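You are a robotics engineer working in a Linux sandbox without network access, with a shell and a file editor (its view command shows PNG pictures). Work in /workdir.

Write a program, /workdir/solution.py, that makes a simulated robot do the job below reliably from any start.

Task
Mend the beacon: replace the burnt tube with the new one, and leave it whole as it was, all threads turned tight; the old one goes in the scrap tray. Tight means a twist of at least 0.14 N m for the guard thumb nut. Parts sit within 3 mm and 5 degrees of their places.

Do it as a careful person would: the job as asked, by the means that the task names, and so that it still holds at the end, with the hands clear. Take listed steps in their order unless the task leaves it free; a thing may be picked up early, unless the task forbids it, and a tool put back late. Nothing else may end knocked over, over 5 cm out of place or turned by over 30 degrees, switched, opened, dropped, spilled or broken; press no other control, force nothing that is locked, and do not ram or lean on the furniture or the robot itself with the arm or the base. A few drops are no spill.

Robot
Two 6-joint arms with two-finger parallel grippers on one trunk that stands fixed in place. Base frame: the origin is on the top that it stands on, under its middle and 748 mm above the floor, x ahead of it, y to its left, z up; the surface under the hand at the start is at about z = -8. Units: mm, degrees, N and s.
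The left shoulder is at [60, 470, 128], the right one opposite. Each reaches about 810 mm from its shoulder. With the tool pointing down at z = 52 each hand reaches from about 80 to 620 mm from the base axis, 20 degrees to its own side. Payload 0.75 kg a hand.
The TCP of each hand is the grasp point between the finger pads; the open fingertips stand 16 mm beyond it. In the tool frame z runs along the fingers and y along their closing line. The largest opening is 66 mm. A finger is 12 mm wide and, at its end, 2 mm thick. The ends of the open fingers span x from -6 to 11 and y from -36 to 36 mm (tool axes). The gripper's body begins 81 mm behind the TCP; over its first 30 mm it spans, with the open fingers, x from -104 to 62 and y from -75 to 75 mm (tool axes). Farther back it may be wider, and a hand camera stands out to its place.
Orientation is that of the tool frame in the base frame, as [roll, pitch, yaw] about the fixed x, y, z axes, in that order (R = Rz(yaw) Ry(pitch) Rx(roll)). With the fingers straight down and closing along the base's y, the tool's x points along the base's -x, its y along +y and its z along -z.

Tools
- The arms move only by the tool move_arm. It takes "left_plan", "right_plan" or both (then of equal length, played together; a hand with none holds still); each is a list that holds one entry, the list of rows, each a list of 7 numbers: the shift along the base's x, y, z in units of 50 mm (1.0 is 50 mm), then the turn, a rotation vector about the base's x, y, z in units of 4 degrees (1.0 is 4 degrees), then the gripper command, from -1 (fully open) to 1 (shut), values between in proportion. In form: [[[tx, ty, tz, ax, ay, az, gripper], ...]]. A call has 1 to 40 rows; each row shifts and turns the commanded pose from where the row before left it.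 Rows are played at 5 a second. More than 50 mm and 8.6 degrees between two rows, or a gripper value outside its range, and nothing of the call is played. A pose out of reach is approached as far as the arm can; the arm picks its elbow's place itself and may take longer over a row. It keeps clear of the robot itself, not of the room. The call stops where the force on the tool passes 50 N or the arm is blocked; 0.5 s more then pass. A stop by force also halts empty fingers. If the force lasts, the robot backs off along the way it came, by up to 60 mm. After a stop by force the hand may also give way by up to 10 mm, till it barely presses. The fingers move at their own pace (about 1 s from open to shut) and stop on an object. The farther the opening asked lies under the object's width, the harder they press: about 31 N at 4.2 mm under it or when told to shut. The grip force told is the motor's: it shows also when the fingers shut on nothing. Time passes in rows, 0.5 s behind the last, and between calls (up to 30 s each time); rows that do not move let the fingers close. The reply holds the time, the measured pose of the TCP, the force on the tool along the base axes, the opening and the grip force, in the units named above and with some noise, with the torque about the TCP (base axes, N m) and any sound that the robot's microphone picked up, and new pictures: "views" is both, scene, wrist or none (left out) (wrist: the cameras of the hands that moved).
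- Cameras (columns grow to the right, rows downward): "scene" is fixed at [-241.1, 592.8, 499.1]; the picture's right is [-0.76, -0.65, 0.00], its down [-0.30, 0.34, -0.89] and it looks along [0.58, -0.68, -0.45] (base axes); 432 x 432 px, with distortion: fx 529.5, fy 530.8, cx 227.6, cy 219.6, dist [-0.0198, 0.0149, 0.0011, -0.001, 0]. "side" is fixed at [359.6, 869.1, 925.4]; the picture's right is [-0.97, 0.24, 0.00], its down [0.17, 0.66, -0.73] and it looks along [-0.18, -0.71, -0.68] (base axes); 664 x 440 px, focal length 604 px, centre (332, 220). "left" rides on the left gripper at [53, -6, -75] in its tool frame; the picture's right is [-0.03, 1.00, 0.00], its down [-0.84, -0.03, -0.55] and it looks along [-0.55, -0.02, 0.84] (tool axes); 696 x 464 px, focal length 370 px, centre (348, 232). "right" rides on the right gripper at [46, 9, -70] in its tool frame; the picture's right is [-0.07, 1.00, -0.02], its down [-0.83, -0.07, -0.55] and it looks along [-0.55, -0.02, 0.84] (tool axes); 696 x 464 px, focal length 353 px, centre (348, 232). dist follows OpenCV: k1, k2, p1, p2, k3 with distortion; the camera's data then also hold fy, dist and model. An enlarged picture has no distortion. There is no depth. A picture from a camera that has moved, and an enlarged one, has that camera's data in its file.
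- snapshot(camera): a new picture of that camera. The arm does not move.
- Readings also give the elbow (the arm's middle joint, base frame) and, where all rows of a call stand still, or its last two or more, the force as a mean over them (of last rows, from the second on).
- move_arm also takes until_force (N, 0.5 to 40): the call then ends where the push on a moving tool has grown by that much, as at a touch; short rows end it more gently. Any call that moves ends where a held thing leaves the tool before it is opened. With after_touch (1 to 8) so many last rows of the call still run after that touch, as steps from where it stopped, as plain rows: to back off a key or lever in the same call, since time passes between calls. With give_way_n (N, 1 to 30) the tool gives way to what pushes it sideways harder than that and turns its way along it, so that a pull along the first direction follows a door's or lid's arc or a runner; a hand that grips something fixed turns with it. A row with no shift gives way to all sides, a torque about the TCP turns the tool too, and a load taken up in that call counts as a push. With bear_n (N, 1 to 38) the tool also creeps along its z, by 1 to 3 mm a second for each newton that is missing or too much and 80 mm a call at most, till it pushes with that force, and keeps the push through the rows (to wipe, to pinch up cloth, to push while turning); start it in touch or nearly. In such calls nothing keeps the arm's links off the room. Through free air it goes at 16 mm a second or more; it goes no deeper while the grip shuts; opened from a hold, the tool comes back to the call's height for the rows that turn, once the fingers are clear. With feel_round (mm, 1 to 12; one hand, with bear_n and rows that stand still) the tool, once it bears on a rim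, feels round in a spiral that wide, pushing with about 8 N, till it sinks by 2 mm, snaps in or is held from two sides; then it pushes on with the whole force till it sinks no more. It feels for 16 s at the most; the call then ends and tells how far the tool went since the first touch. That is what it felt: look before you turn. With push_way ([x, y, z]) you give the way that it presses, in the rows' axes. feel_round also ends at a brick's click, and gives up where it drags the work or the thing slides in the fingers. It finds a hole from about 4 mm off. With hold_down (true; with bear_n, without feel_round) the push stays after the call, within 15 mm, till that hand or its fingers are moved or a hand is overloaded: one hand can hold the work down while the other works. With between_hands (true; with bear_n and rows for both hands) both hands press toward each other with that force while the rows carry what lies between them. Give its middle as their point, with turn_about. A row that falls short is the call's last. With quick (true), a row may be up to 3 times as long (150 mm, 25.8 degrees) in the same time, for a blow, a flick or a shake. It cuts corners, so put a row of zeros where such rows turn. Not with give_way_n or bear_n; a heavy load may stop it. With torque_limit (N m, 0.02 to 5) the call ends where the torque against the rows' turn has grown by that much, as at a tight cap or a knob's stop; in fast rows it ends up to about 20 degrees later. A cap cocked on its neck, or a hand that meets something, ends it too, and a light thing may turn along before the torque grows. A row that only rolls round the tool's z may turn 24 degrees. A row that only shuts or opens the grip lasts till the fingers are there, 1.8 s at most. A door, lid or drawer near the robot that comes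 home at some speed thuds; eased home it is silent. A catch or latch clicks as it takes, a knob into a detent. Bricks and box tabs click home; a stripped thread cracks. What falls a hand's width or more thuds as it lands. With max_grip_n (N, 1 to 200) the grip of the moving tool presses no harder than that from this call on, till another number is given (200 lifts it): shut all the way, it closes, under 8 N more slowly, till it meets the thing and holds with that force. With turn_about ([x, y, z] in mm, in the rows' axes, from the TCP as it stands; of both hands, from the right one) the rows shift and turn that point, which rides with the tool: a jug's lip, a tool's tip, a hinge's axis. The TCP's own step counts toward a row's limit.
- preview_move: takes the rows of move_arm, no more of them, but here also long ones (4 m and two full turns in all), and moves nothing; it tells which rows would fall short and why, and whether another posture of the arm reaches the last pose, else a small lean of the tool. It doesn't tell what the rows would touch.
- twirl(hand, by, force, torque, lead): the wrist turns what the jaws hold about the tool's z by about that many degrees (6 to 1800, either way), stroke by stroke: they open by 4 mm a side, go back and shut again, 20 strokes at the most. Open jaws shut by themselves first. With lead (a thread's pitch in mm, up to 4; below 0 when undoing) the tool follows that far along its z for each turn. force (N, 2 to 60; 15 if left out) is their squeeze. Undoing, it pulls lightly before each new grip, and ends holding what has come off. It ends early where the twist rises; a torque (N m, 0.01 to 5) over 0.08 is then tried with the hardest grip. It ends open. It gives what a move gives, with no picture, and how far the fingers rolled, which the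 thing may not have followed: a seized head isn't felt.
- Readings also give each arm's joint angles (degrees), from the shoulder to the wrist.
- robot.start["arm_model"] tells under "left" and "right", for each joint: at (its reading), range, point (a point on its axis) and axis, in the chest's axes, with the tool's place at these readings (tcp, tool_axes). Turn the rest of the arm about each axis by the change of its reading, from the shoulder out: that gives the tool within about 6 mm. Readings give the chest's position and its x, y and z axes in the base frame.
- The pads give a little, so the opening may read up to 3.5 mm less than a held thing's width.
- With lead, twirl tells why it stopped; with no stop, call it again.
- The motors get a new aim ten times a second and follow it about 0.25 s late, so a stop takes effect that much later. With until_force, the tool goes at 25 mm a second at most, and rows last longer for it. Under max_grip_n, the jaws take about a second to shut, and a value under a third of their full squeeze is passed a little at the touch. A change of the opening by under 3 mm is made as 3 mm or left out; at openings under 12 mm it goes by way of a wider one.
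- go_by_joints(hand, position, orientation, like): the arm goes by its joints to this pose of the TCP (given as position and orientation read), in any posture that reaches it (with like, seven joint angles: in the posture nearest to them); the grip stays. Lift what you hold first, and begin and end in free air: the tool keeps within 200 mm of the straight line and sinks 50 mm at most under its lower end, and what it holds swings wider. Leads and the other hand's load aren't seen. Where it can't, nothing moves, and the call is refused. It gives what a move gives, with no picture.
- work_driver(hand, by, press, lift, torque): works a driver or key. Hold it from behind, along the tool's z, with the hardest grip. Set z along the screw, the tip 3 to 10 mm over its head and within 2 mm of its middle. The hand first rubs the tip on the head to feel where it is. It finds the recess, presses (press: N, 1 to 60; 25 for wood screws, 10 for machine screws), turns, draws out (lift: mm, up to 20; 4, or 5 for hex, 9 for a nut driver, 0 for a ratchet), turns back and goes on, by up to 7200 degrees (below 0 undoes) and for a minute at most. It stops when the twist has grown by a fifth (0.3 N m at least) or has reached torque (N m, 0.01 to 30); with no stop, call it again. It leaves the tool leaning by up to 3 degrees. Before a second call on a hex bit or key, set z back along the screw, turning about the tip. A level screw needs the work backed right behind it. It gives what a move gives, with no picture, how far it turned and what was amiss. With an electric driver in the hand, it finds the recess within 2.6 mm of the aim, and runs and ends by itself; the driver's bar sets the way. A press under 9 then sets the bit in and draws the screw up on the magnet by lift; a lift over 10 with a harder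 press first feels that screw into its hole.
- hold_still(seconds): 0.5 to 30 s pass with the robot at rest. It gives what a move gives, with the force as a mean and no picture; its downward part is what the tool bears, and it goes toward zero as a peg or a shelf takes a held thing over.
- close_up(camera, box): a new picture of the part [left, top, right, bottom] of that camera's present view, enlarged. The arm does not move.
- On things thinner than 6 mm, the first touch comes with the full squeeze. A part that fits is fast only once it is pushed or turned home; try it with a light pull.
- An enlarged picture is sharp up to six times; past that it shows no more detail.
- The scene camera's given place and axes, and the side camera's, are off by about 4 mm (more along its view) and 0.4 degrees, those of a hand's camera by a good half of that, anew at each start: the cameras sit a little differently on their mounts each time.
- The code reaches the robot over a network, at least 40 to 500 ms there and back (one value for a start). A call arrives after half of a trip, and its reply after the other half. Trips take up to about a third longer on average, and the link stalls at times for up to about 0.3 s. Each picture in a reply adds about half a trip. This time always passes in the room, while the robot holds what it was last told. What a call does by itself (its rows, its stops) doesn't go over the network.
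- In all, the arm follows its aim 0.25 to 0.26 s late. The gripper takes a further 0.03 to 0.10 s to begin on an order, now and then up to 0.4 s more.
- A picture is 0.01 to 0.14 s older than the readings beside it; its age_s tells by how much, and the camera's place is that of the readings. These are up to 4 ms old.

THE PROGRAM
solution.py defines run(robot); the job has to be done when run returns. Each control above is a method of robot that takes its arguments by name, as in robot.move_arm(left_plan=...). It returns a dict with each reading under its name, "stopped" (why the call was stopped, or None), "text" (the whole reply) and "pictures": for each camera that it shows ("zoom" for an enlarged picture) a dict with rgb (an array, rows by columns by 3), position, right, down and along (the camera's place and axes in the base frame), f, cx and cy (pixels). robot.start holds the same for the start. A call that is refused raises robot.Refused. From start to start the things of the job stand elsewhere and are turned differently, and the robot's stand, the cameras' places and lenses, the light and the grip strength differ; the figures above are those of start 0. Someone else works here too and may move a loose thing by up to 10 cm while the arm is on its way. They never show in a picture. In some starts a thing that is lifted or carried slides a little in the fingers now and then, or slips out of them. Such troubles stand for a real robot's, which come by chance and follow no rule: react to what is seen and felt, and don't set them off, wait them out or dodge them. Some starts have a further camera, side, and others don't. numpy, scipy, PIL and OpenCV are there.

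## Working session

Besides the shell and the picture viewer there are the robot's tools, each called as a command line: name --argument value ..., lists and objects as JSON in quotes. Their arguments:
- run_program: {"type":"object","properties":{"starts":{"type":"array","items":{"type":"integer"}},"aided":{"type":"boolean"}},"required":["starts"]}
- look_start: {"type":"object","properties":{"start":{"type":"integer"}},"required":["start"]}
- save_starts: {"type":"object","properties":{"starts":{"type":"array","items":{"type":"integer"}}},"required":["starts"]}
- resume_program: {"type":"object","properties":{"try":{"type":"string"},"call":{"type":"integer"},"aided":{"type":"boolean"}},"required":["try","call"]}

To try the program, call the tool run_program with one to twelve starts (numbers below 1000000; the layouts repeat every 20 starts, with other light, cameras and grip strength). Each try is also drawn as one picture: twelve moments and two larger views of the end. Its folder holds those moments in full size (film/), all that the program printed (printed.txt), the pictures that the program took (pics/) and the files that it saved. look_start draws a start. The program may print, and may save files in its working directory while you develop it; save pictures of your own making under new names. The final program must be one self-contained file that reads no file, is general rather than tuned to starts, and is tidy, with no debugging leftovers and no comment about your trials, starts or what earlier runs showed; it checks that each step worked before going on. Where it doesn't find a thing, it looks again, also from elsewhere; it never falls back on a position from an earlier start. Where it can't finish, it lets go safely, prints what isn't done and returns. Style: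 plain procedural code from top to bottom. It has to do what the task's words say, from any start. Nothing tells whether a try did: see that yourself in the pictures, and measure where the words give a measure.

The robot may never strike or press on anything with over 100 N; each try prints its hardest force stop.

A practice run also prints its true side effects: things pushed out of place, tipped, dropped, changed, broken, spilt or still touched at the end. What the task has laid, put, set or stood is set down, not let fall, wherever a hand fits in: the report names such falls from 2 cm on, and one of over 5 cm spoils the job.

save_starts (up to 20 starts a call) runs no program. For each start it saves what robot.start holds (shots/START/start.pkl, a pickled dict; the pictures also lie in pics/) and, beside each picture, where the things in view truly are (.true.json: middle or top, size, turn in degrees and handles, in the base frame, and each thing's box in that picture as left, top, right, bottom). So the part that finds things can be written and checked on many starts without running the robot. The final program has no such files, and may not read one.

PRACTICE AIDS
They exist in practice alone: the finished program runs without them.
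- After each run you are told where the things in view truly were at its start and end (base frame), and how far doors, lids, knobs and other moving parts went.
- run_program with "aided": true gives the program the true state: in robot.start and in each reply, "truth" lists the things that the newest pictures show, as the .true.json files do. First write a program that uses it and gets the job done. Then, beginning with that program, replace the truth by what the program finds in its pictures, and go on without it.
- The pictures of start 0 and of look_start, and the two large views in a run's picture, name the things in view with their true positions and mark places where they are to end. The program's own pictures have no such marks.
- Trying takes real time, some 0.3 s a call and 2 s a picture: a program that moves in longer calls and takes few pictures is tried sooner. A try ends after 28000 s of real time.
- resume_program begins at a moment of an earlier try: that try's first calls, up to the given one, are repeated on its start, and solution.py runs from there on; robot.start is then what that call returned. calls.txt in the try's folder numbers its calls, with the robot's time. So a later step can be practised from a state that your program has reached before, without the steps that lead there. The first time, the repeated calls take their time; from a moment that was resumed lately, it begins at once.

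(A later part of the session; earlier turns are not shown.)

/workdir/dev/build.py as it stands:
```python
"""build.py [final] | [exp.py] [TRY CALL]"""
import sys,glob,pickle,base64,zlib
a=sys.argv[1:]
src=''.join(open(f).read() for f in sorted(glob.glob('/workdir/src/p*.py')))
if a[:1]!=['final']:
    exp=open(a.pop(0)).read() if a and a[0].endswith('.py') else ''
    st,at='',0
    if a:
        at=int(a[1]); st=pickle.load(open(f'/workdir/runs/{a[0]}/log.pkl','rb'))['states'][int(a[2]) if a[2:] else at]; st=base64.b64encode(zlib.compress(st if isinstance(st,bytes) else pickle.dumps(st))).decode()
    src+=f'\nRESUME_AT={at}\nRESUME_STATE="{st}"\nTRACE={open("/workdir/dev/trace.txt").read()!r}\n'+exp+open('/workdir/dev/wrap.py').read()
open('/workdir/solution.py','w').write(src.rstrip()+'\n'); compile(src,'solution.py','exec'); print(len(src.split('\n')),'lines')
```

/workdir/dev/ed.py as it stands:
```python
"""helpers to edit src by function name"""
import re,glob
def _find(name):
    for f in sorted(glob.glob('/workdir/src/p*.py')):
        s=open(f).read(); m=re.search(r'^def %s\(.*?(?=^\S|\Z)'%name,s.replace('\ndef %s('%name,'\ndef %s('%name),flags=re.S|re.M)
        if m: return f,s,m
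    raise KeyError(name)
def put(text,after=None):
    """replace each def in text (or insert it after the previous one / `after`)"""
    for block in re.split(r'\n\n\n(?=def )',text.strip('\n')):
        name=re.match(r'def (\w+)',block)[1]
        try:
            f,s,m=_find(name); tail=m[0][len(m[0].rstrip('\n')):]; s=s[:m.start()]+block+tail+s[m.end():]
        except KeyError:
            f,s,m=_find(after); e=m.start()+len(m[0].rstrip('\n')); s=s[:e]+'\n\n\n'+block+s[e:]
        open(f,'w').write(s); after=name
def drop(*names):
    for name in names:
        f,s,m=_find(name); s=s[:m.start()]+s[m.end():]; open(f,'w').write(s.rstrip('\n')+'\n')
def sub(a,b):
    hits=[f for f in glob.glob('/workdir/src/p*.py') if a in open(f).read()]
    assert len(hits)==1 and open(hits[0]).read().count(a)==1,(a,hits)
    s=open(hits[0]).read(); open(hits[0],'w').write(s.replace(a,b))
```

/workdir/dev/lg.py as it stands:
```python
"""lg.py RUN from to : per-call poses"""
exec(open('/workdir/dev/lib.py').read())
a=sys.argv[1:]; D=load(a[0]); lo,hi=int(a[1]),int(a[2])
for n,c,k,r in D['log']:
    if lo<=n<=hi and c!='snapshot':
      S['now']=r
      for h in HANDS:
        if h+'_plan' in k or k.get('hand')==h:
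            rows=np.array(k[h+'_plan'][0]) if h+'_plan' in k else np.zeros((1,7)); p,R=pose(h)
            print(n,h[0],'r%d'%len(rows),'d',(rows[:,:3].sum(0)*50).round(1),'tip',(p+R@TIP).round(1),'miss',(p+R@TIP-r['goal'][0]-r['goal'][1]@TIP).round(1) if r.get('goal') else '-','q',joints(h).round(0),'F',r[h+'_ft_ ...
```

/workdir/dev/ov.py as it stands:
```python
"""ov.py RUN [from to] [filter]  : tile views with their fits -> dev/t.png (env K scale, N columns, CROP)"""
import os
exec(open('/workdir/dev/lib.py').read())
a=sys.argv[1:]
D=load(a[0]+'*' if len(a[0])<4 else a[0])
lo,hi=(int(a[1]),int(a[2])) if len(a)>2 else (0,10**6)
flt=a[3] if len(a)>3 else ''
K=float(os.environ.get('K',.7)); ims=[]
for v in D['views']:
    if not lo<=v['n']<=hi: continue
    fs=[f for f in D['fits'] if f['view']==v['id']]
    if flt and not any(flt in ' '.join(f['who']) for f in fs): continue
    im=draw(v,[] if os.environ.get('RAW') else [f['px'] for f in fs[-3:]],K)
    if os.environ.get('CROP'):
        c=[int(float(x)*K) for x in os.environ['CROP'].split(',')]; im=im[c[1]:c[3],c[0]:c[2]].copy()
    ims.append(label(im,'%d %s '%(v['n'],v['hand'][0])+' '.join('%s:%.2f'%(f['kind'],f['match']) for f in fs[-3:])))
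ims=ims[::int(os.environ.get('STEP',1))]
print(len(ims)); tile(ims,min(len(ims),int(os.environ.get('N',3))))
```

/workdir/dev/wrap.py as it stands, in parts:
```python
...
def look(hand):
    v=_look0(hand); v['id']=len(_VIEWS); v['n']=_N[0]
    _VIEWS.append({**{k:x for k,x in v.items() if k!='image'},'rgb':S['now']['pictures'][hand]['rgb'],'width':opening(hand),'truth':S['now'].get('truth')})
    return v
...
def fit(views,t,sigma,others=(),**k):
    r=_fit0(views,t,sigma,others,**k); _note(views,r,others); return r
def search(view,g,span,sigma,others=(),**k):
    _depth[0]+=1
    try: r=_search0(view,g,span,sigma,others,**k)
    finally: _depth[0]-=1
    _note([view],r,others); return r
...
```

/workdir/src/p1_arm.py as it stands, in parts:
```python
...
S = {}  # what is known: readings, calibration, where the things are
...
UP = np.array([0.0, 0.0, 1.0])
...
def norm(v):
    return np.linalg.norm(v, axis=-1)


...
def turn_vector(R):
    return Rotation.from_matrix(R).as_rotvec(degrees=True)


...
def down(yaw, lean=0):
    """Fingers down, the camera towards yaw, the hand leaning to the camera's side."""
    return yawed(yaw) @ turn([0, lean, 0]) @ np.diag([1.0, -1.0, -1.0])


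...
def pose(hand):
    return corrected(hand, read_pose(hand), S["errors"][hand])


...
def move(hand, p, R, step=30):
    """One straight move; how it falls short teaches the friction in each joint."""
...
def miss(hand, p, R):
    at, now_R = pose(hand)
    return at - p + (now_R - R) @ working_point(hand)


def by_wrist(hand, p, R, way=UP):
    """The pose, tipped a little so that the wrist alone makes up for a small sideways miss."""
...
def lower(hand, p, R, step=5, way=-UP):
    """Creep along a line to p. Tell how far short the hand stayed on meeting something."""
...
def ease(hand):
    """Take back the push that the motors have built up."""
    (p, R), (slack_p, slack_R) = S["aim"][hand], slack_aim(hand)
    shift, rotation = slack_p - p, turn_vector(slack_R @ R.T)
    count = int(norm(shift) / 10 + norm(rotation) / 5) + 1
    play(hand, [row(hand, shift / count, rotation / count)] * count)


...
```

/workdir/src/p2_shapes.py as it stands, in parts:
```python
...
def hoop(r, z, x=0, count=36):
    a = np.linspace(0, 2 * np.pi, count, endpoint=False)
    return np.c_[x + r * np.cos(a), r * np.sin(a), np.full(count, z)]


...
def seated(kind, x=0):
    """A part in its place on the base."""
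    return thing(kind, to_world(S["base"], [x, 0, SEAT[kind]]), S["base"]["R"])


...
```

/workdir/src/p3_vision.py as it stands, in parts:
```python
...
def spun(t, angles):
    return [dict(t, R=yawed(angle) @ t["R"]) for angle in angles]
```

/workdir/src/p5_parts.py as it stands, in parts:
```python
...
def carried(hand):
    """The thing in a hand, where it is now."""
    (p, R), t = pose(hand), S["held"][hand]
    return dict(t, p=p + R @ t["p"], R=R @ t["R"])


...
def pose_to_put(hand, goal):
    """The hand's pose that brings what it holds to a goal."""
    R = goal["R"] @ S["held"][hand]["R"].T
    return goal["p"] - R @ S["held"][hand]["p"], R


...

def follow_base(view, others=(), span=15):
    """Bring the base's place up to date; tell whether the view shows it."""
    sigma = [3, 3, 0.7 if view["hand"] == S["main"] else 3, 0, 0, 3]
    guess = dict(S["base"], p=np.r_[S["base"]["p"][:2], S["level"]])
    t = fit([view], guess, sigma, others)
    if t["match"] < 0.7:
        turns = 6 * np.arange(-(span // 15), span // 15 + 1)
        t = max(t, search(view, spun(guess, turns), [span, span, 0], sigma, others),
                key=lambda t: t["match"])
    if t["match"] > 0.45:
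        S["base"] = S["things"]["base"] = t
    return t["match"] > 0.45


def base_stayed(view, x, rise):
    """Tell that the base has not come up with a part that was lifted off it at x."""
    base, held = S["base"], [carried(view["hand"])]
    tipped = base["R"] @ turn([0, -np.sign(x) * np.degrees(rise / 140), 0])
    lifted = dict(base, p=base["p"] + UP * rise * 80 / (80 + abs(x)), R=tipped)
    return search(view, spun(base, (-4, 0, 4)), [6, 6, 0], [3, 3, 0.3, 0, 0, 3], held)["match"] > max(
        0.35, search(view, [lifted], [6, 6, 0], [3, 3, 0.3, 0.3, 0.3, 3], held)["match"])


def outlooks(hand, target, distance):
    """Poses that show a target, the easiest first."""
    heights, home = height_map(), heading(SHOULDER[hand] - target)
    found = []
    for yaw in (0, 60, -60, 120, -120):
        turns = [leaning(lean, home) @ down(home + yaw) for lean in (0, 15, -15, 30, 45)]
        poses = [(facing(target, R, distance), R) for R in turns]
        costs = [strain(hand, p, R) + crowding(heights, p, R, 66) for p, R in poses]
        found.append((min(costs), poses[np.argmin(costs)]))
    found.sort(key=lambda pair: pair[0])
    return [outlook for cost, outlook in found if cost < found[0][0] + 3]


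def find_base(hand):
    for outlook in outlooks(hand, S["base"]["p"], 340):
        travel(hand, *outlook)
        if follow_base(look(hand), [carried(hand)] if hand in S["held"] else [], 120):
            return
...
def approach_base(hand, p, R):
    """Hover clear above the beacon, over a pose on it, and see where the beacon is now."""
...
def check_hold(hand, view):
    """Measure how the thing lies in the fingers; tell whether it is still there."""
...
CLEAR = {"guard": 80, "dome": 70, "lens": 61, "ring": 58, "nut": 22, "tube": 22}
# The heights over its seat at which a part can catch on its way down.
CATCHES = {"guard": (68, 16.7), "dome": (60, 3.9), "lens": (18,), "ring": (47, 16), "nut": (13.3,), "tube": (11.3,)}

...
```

```bash
cd /workdir && grep -v MARK runs/028_start14/printed.txt | head -20 | cut -c1-260
```

```text
[853 1026s] left 180
[901 1078s]   seat(left nut 60) -> True
[906 1082s] ([372.0, 297.0, 2.0], -51.0, 0, [300.0, 189.0, 24.0], -101.0)
Traceback (most recent call last):
  File "solution.py", line 1707, in run
    (globals().get('experiment') or _run0)(robot)
    ~~~~~~~~~~~~~~~~~~~~~~~~~~~~~~~~~~~~~~^^^^^^^
  File "solution.py", line 1630, in experiment
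    n=centre_on_nut(h,x,yaw,max(0,THREAD-.53*b),-STROKE/2); t0=S['now']['t']; q0=joints(h)[5]; assert 'match' in n
                                                                                                      ^^^^^^^^^^^^
AssertionError

real 49.60108828544617 cpu 4.350196522
```

```bash
cd /workdir && python dev/lg.py 028_start14 853 906 | cut -c1-200 | sed 's/ \+/ /g; s/q \[[^]]*\]//;s/d \[[^]]*\]//'; K=1 N=4 CROP=150,30,550,330 python dev/ov.py 028_start14 850 1016
```

```text
854 l r2  tip [298.7 188. 157.1] miss -  F [-0.4, 0.3, -3.6] T -0.04 w 34.6 0.0 
855 l r28  tip [194.7 156.8 140.1] miss [ 2.2 -1.8 1.3]  F [2.9, -4.9, 1.0] T 0.07 w 34.6 0.0 
856 l r5  tip [191.6 159.5 27.5] miss [-0.9 0.8 0.1]  F [1.8, -0.2, 1.5] T -0.08 w 34.6 0.0 
858 l r1  tip [191.1 159.7 15.1] miss [-0.6 0. -0.4]  F [1.5, -0.6, 2.4] T -0.03 w 34.6 0.0 
859 l r1  tip [191. 159.1 7.4] miss [-0.7 -0.6 0.2]  F [0.7, -0.4, 2.8] T 0.0 w 34.6 0.1 
860 l r1  tip [192.1 159.9 1.9] miss [ 0.5 0.2 -0.6]  F [0.7, -0.7, 2.3] T -0.04 w 34.6 0.0 
861 l r1  tip [191.1 159.3 -0.6] miss [-0.5 -0.4 0.2]  F [0.4, -0.4, 2.2] T 0.03 w 34.6 0.1 
862 l r2  tip [190.6 159.5 -1. ] miss -  F [0.2, -0.4, 1.3] T 0.0 w 19.9 18.5 
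863 l r3  tip [191.5 157.9 24.8] miss [ 0.9 -1.6 0.8]  F [-0.9, -0.2, -4.8] T 0.05 w 19.9 18.7 
865 l r5  tip [191.8 157.2 131.2] miss [ 0.4 -0.7 -0.2]  F [0.4, -0.1, -3.4] T 0.08 w 19.9 18.3 
866 l r16  tip [285.4 132.9 147.8] miss [-0.9 1.1 -1.7]  F [-3.6, 4.5, -2.5] T -0.11 w 19.9 18.2 
868 l r7  tip [287.2 134.3 66.5] miss [ 1.6 2.3 -0.3]  F [0.4, -0.5, 1.0] T -0.06 w 19.9 18.5 
869 l r1  tip [285.4 132.1 63.6] miss [-0.2 0. -0.3]  F [-0.3, -0.2, 2.5] T 0.06 w 19.9 18.3 
870 l r1  tip [286.4 132.2 61.8] miss [0.8 0.1 0.7]  F [1.2, -0.7, 2.0] T -0.03 w 19.9 19.0 
871 l r1  tip [285.8 131.9 59.8] miss [ 0.1 -0.2 -0.4]  F [-0.4, -0.3, 1.0] T 0.0 w 19.9 18.2 
873 l r1  tip [284.1 129.4 65.7] miss [-0.8 0.9 -1.6]  F [-2.8, 3.8, -0.9] T -0.03 w 19.9 18.3 
874 l r1  tip [285.4 128.6 63.4] miss [0.5 0. 0.2]  F [0.8, 0.2, 1.3] T 0.1 w 19.9 18.4 
875 l r1  tip [284.9 128.3 60.8] miss [-0. -0.2 -0.1]  F [-0.2, 0.2, 1.5] T 0.04 w 19.9 18.2 
877 l r2  tip [284.4 126.2 70.3] miss [-0.4 -1.3 3.1]  F [1.9, -1.0, -2.0] T -0.07 w 19.9 18.3 
878 l r2  tip [284.3 127.9 66.4] miss [-0.5 0.4 -1.5]  F [1.2, -0.8, 1.1] T 0.08 w 19.9 18.3 
879 l r1  tip [284.9 126.8 63.5] miss [ 0.1 -0.6 -0.4]  F [-3.0, 5.6, -1.5] T -0.03 w 19.9 18.0 
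880 l r1  tip [285.4 127.8 61.2] miss [0.6 0.3 0.2]  F [1.1, -0.6, 1.8] T -0.1 w 19.9 18.6 
882 l r2  tip [283.8 130.2 66.3] miss [-1.8 -1.1 -1.2]  F [2.5, -5.2, -1.2] T 0.09 w 19.9 18.6 
883 l r1  tip [285.4 131.2 65. ] miss [-0.3 -0. 1.2]  F [-0.6, 0.0, 1.1] T -0.08 w 19.9 18.3 
884 l r1  tip [286.3 131.3 62. ] miss [ 0.7 0.1 -0.5]  F [-0.2, -0.9, 2.7] T -0.06 w 19.9 18.4 
885 l r1  tip [286.4 131.8 60.9] miss [ 0.7 0.6 -0.1]  F [-1.2, -0.7, 1.6] T 0.06 w 19.9 18.6 
887 l r2  tip [284.8 131.3 67.9] miss [-0.8 -0.3 0.7]  F [-0.5, -0.3, -3.2] T 0.07 w 19.9 18.8 
888 l r2  tip [285.3 131.4 64.4] miss [-0.3 -0.2 -1. ]  F [0.1, -0.8, 1.2] T -0.07 w 19.9 18.7 
889 l r1  tip [286.3 131.8 63.1] miss [0.7 0.1 1.2]  F [0.7, -0.9, 1.7] T -0.04 w 19.9 18.6 
890 l r1  tip [286.2 132.1 60.6] miss [ 0.6 0.4 -0.1]  F [0.2, -0.9, 1.1] T 0.05 w 19.9 18.0 
892 l r2  tip [284.9 126.7 69. ] miss [-0.1 -1.4 1.6]  F [1.3, -3.0, -2.0] T 0.04 w 19.9 18.4 
893 l r2  tip [284. 129.7 64.2] miss [-1. 1.6 -2.3]  F [-1.9, 1.9, -0.2] T -0.05 w 19.9 18.6 
894 l r1  tip [286.2 126.8 62.8] miss [ 1.2 -1.4 1.2]  F [0.0, -0.7, 1.9] T 0.01 w 19.9 18.6 
895 l r1  tip [284.9 128.6 60.3] miss [-0.1 0.5 -0.6]  F [0.3, -1.2, 1.3] T 0.1 w 19.9 18.6 
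897 l r1  tip [284.6 128.2 57.8] miss [-0.4 0.1 -0.5]  F [0.8, -1.1, 1.1] T -0.11 w 19.9 18.3 
898 l r1  tip [284.4 128.3 57.3] miss [-0.6 0.1 1.5]  F [-2.0, 2.3, 3.5] T -0.09 w 19.9 18.6 
899 l r1  tip [285.3 126.5 56.5] miss [ 0.3 -1.7 1.1]  F [0.5, -1.8, 7.2] T -0.06 w 19.6 17.2 
900 l r1  tip [285.1 127. 56.5] miss [ 0.2 -1.1 1.8]  F [-1.5, -1.0, 5.7] T 0.09 w 19.3 19.2 
901 l r1  tip [285.1 127. 56.5] miss [ 0.2 -1.1 1.8]  F [-2.0, 0.5, 6.8] T -0.07 w 19.3 19.5 
902 l r1  tip [285.3 126.8 56.6] miss [ 0.4 -1.3 2.1]  F [-1.4, 0.7, 4.9] T -0.08 w 19.3 19.4 
903 l r1  tip [285.3 126.9 56.6] miss [ 0.4 -1.2 2. ]  F [1.9, -4.2, 7.5] T 0.07 w 19.3 19.4 
904 l r2  tip [285. 128.1 56.7] miss -  F [0.5, -0.6, 0.4] T -0.06 w 19.3 19.6 
905 l r2  tip [285.1 128.2 56.7] miss -  F [-0.6, 1.5, -0.9] T -0.09 w 29.4 0.2 
10
```

View /workdir/dev/t.png

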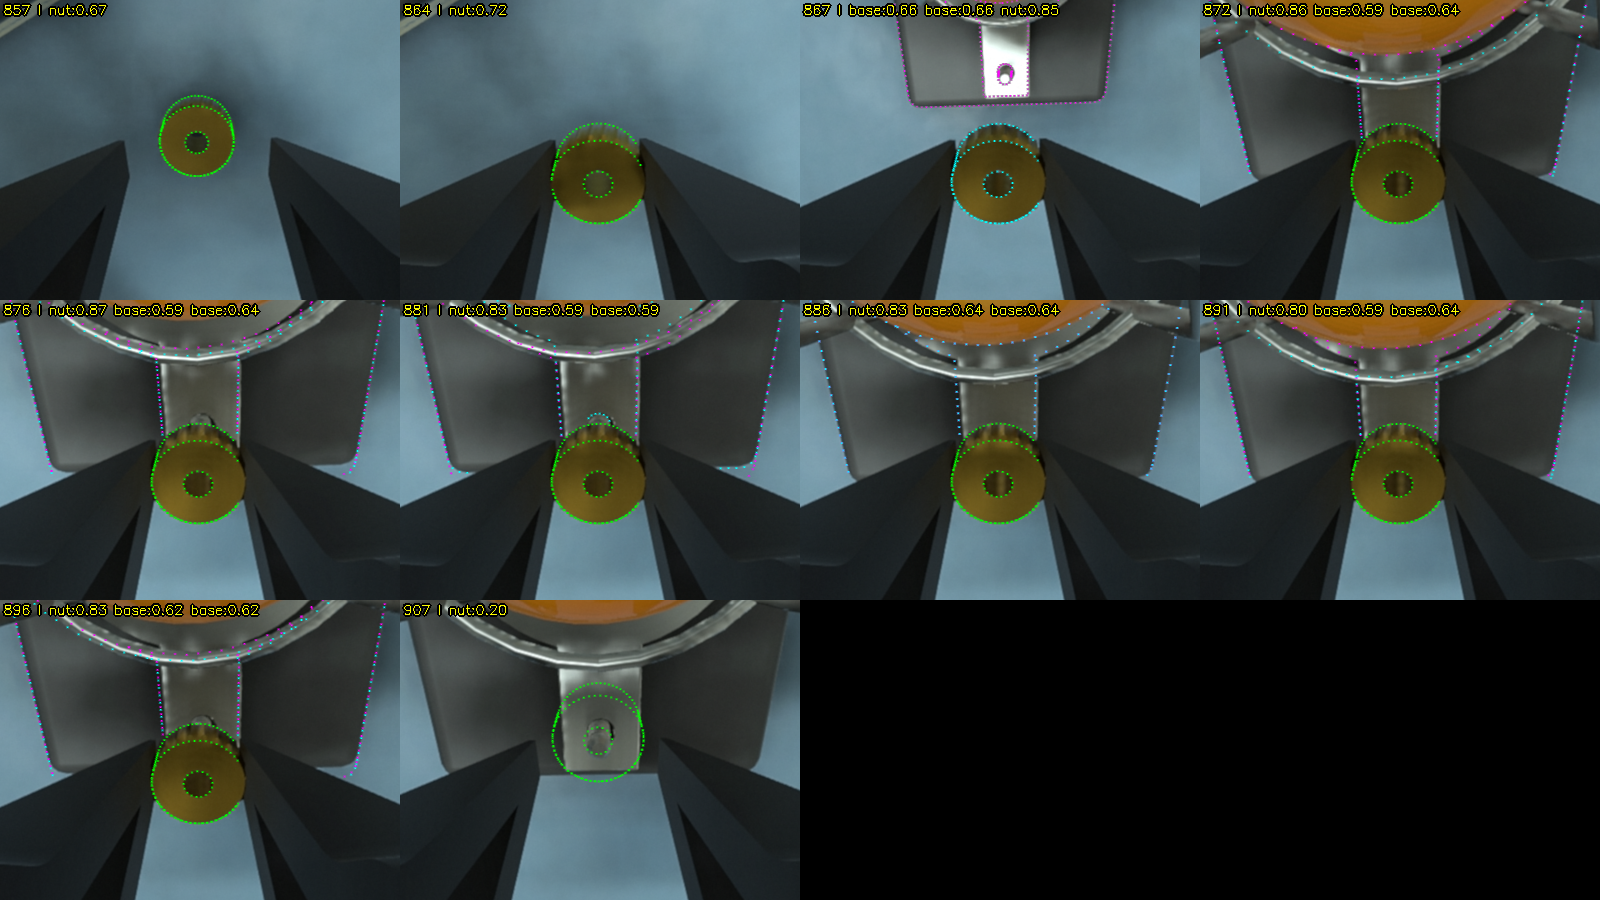

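```bash
cd /workdir && python - <<'E'
import sys; sys.path.insert(0,'dev')
from ed import *
put('''
def follow_base(view, others=(), span=15):
    """Bring the base's place up to date; tell whether the view shows it."""
    sigma = [3, 3, 0.7 if view["hand"] == S["main"] else 3, 0, 0, 3]
    guess = dict(S["base"], p=np.r_[S["base"]["p"][:2], S["level"]])
    t = fit([view], guess, sigma, others)
    if t["match"] < 0.7:
        turns = 6 * np.arange(-(span // 15), span // 15 + 1)
        elsewhere = search(view, spun(guess, turns), [span, span, 0], sigma, others)
        t = elsewhere if elsewhere["match"] > t["match"] + 0.1 else t
    if t["match"] > 0.45:
        S["base"] = S["things"]["base"] = t
    return t["match"] > 0.45


def line_up(hand, kind, height, x, aside):
    """Bring a part down to just over a height above its seat; give the pose that seats it."""
    p, R = pose_to_put(hand, seated(kind, x))
    move(hand, p + UP * (height + (28 if kind == "nut" else 10)), R, 15)
    view = look(hand)
    if not check_hold(hand, view):
        return None
    follow_base(view, [carried(hand)])
    p, R = pose_to_put(hand, seated(kind, x))
    p = p + aside
    for attempt in range(8):  # joints at rest move in jerks, so a miss is mended by coming down anew
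        move(hand, *by_wrist(hand, p + UP * (height + 10), R), 12)
        lower(hand, p + UP * (height + 2.5), R, 2.5)
        askew = turn_vector(R @ pose(hand)[1].T) * [0.3, 0.3, 1 if kind == "guard" else 0.1]
        if max(norm(miss(hand, p, R)[:2]), norm(askew)) < 0.55 + 0.05 * attempt + 0.8 * (height > 30):
            break
    return p, R


def sink(hand, p, R, height):
    """Lower a part to a height above its seat; give the height that it is then seen at."""
    lower(hand, p + UP * height, R, 2.5)
    ease(hand)
    if not check_hold(hand, look(hand)):
        return np.inf
    t = carried(hand)
    return t["p"][2] - seated(t["kind"])["p"][2]


def seat(hand, kind, x=0):
    """Lower the part in the hand onto the beacon, past all that it could catch on."""
    if not check_hold(hand, approach_base(hand, *pose_to_put(hand, seated(kind, x)))):
        return False
    for catch, past in np.array(CATCHES[kind]) * S["size"]:
        for aside in [0, 0, *hoop(1, 0, count=4), *hoop(2, 0, count=6)]:
            target = line_up(hand, kind, catch, x, aside)
            if not target:
                return False
            if sink(hand, *target, past - 2) < past + 2.2:
                break
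        else:
            return False
    return True
''')
sub('''# The heights over its seat at which a part can catch on its way down.
CATCHES = {"guard": (68, 16.7), "dome": (60, 3.9), "lens": (18,), "ring": (47, 16), "nut": (13.3,), "tube": (11.3,)}''','''# The heights over its seat at which a part can catch on its way down, and at which it is past that.
CATCHES = {"guard": [(68, 50), (16.7, 0)], "dome": [(60, 45), (3.9, 0)], "lens": [(18, 0)],
           "ring": [(47, 38), (16, 0)], "nut": [(13.3, 5.6)], "tube": [(11.3, 7)]}''')
E
echo "stand_tube* unscrew* take_off* pull_tube* put_on* sink set_down find lift_nut base_stayed standing_place parking_place find_base" > dev/trace.txt
sed -i '/lower(h,p+UP\*3.5/d' dev/exp.py; python dev/build.py dev/exp.py 025_start14 853
```

```text
1718 lines
```

resume_program --try "025_start14" --call 853 --aided true

```text
start 14: the program ran to its end; ended at 1297 s after 160 calls; force stops 0; side effects: beacon nut is still touched; picture: runs/029_start14/film.png
truly, at the start (base frame, mm): beacon base middle [298.0, 183.0, 24.0], turned -96.0 degrees; new tube middle [369.0, -46.0, 11.0], turned -76.0 degrees; amber dome middle [299.0, 184.0, 69.0], turned -96.0 degrees; wire guard middle [298.0, 183.0, 83.0], turned -96.0 degrees; guard thumb nut middle [305.0, 244.0, 47.0], turned 127.0 degrees; guard thumb nut middle [291.0, 121.0, 45.0], turned -96.0 degrees; scrap top [305.0, -173.0, -2.0], turned -64.0 degrees; spare tube holder middle [478.0, 242.0, 5.0], turned -123.0 degrees; alarm clock middle [546.0, -604.0, 67.0], turned -112.0 degrees; scrap tray middle [305.0, -173.0, 11.0], turned -64.0 degrees
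truly, at the end (base frame, mm): beacon base middle [308.0, 180.0, 24.0], turned -93.0 degrees; amber dome middle [310.0, 180.0, 69.0], turned -94.0 degrees; wire guard middle [308.0, 180.0, 83.0], turned -93.0 degrees; guard thumb nut middle [372.0, 297.0, 2.0], turned -51.0 degrees; guard thumb nut middle [304.0, 118.0, 45.0], turned 50.0 degrees; burnt tube middle [305.0, -160.0, 27.0], turned 58.0 degrees; scrap top [305.0, -173.0, -2.0], turned -64.0 degrees; spare tube holder middle [478.0, 242.0, 5.0], turned -123.0 degrees; scrap tray middle [305.0, -173.0, 11.0], turned -64.0 degrees; leaflet middle [577.0, -125.0, 125.0], turned -103.0 degrees
6.4 stopped in row 21 (left hand): the torque grew by the amount asked; the commanded pose is now the measured one snap 22.9 ([304.0, 118.0, 45.0], 52.0, 0, [308.0, 180.0, 24.0], -93.0)
[962 1243s]  [301.23 117.39  56.05] F [1.6, -1.3, 0.0] [0.05, 0.16, -0.41] w 18.9 33.1 
[967 1248s] [60.    0.    6.53]
[969 1251s]  [301.72 116.63  56.91] F [2.0, -3.0, 9.2] [0.12, 0.01, 0.02] w 20.2 33.2 
[970 1252s] 0.1 1.0664211695616785 snap
[970 1252s]  [301.62 116.52  56.81] F [2.1, -1.6, 0.5] [0.02, 0.17, -0.32] w 20.2 33.7 stopped in row 3 (left hand): the torque grew by the amount asked; the commanded pose is now the measured one
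[971 1252s] ([304.0, 118.0, 45.0], 52.0, 0, [308.0, 180.0, 24.0], -93.0)
[978 1259s] [60.    0.    6.78]
[980 1261s]  [301.71 116.43  56.8 ] F [0.3, 1.4, 9.0] [0.03, 0.05, -0.09] w 20.2 33.2 
[981 1262s] 0.15 1.4494732344246763 snap
[981 1262s]  [301.61 116.32  56.71] F [1.1, -1.5, 0.6] [0.02, 0.18, -0.38] w 20.2 32.9 stopped in row 3 (left hand): the torque grew by the amount asked; the commanded pose is now the measured one
[982 1262s] ([304.0, 118.0, 45.0], 52.0, 0, [308.0, 180.0, 24.0], -93.0)
[987 1267s] [60.    0.    6.71]
[989 1269s]  [301.55 117.    56.66] F [0.3, -2.1, 9.8] [0.1, 0.03, -0.06] w 20.2 32.5 
[990 1270s] 0.2 1.6187216094883787 snap
[990 1270s]  [301.38 117.08  56.69] F [-1.5, 1.5, 0.0] [-0.16, -0.03, -0.34] w 20.2 33.1 stopped in row 3 (left hand): the torque grew by the amount asked; the commanded pose is now the measured one
[991 1270s] ([304.0, 118.0, 45.0], 52.0, 0, [308.0, 180.0, 24.0], -93.0)
[998 1277s] [60.    0.    6.58]
[1000 1279s]  [301.38 117.19  56.69] F [1.8, -2.0, 9.7] [0.1, 0.11, -0.1] w 20.2 33.0 
[1001 1284s] 0.25 25.187913154139963 snap
[1001 1284s]  [301.33 118.29  55.95] F [0.2, -1.2, 2.8] [-0.01, -0.04, -0.17] w 18.9 32.6 stopped in row 12 (left hand): the torque grew by the amount asked; the commanded pose is now the measured one
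[1002 1284s] ([304.0, 118.0, 45.0], 52.0, 0, [308.0, 180.0, 24.0], -93.0)
[1008 1290s] [60.    0.    6.43]
[1010 1292s]  [301.79 115.    55.52] F [2.7, -3.5, 11.0] [0.19, 0.16, -0.02] w 20.2 33.2 
[1011 1296s] 0.3 26.217968979963445 snap
[1011 1296s]  [300.7  117.01  54.92] F [1.3, -1.0, 2.6] [-0.13, -0.04, -0.3] w 18.9 33.0 stopped in row 13 (left hand): the torque grew by the amount asked; the commanded pose is now the measured one
[1012 1296s] ([304.0, 118.0, 45.0], 50.0, 0, [308.0, 180.0, 24.0], -93.0)
[1013 1297s] MARK end
real 307.5844738483429 cpu 10.950226296
```

```bash
cd /workdir && grep -v MARK runs/029_start14/printed.txt | head -18 | cut -c1-260
```

```text
[853 1026s] left 180
[887 1065s]   sink(left [284.65 127.23  58.25] A) -> 5.18
[890 1067s] ([288.0, 128.0, 52.0], 141.0, 0, [300.0, 189.0, 24.0], -101.0)
[895 1082s] 0 z [60.31  0.27 13.4 ] dt 11.5 None snap 0.2 ([289.0, 128.0, 52.0], -58.0, 0, [300.0, 188.0, 24.0], -101.0)
[901 1096s] 1 z [60.89  0.19 12.41] dt 11.4 None snap 0.8 ([290.0, 127.0, 51.0], 101.0, 0, [300.0, 188.0, 24.0], -100.0)
[906 1110s] 2 z [60.61  0.22 11.96] dt 10.6 None snap 0.8 ([290.0, 127.0, 50.0], -99.0, 0, [301.0, 187.0, 24.0], -100.0)
[911 1123s] 3 z [61.4  -1.78 11.91] dt 10.7 None snap 0.3 ([291.0, 126.0, 50.0], 48.0, 0, [301.0, 187.0, 24.0], -99.0)
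[918 1138s] 4 z [60.   -0.   11.32] dt 10.7 None snap 0.8 ([293.0, 125.0, 49.0], -165.0, 0, [302.0, 186.0, 24.0], -99.0)
[923 1151s] 5 z [60.   -0.   10.55] dt 10.6 None snap 0.5 ([294.0, 124.0, 49.0], 0.0, 0, [303.0, 185.0, 24.0], -98.0)
[928 1164s] 6 z [60.   -0.   10.14] dt 10.7 None snap 0.4 ([296.0, 123.0, 48.0], 148.0, 0, [303.0, 184.0, 24.0], -97.0)
[933 1177s] 7 z [60.   -0.    9.51] dt 10.6 None snap 0.5 ([297.0, 122.0, 48.0], -60.0, 0, [304.0, 183.0, 24.0], -97.0)
[940 1192s] 8 z [60.   -0.    9.12] dt 10.6 None snap 0.3 ([298.0, 121.0, 47.0], 93.0, 0, [305.0, 183.0, 24.0], -96.0)
[945 1205s] 9 z [60.   -0.    8.48] dt 10.7 None snap 0.6 ([300.0, 120.0, 46.0], -122.0, 0, [306.0, 182.0, 24.0], -95.0)
[950 1218s] 10 z [60.    0.    7.94] dt 10.6 None snap 0.6 ([302.0, 119.0, 46.0], 27.0, 0, [307.0, 181.0, 24.0], -94.0)
[955 1232s] 11 z [60.    0.    7.56] dt 11.8 None snap 0.7 ([303.0, 119.0, 45.0], 173.0, 0, [307.0, 180.0, 24.0], -94.0)
[962 1243s] 12 z [60.    0.    6.63] dt 6.4 stopped in row 21 (left hand): the torque grew by the amount asked; the commanded pose is now the measured one snap 22.9 ([304.0, 118.0, 45.0], 52.0, 0, [308.0, 180.0, 24.0], -93.0)
[962 1243s]  [301.23 117.39  56.05] F [1.6, -1.3, 0.0] [0.05, 0.16, -0.41] w 18.9 33.1 
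[967 1248s] [60.    0.    6.53]
```

```bash
cd /workdir && K=.7 N=3 STEP=2 python dev/ov.py 029_start14 890 960
```

```text
7
```

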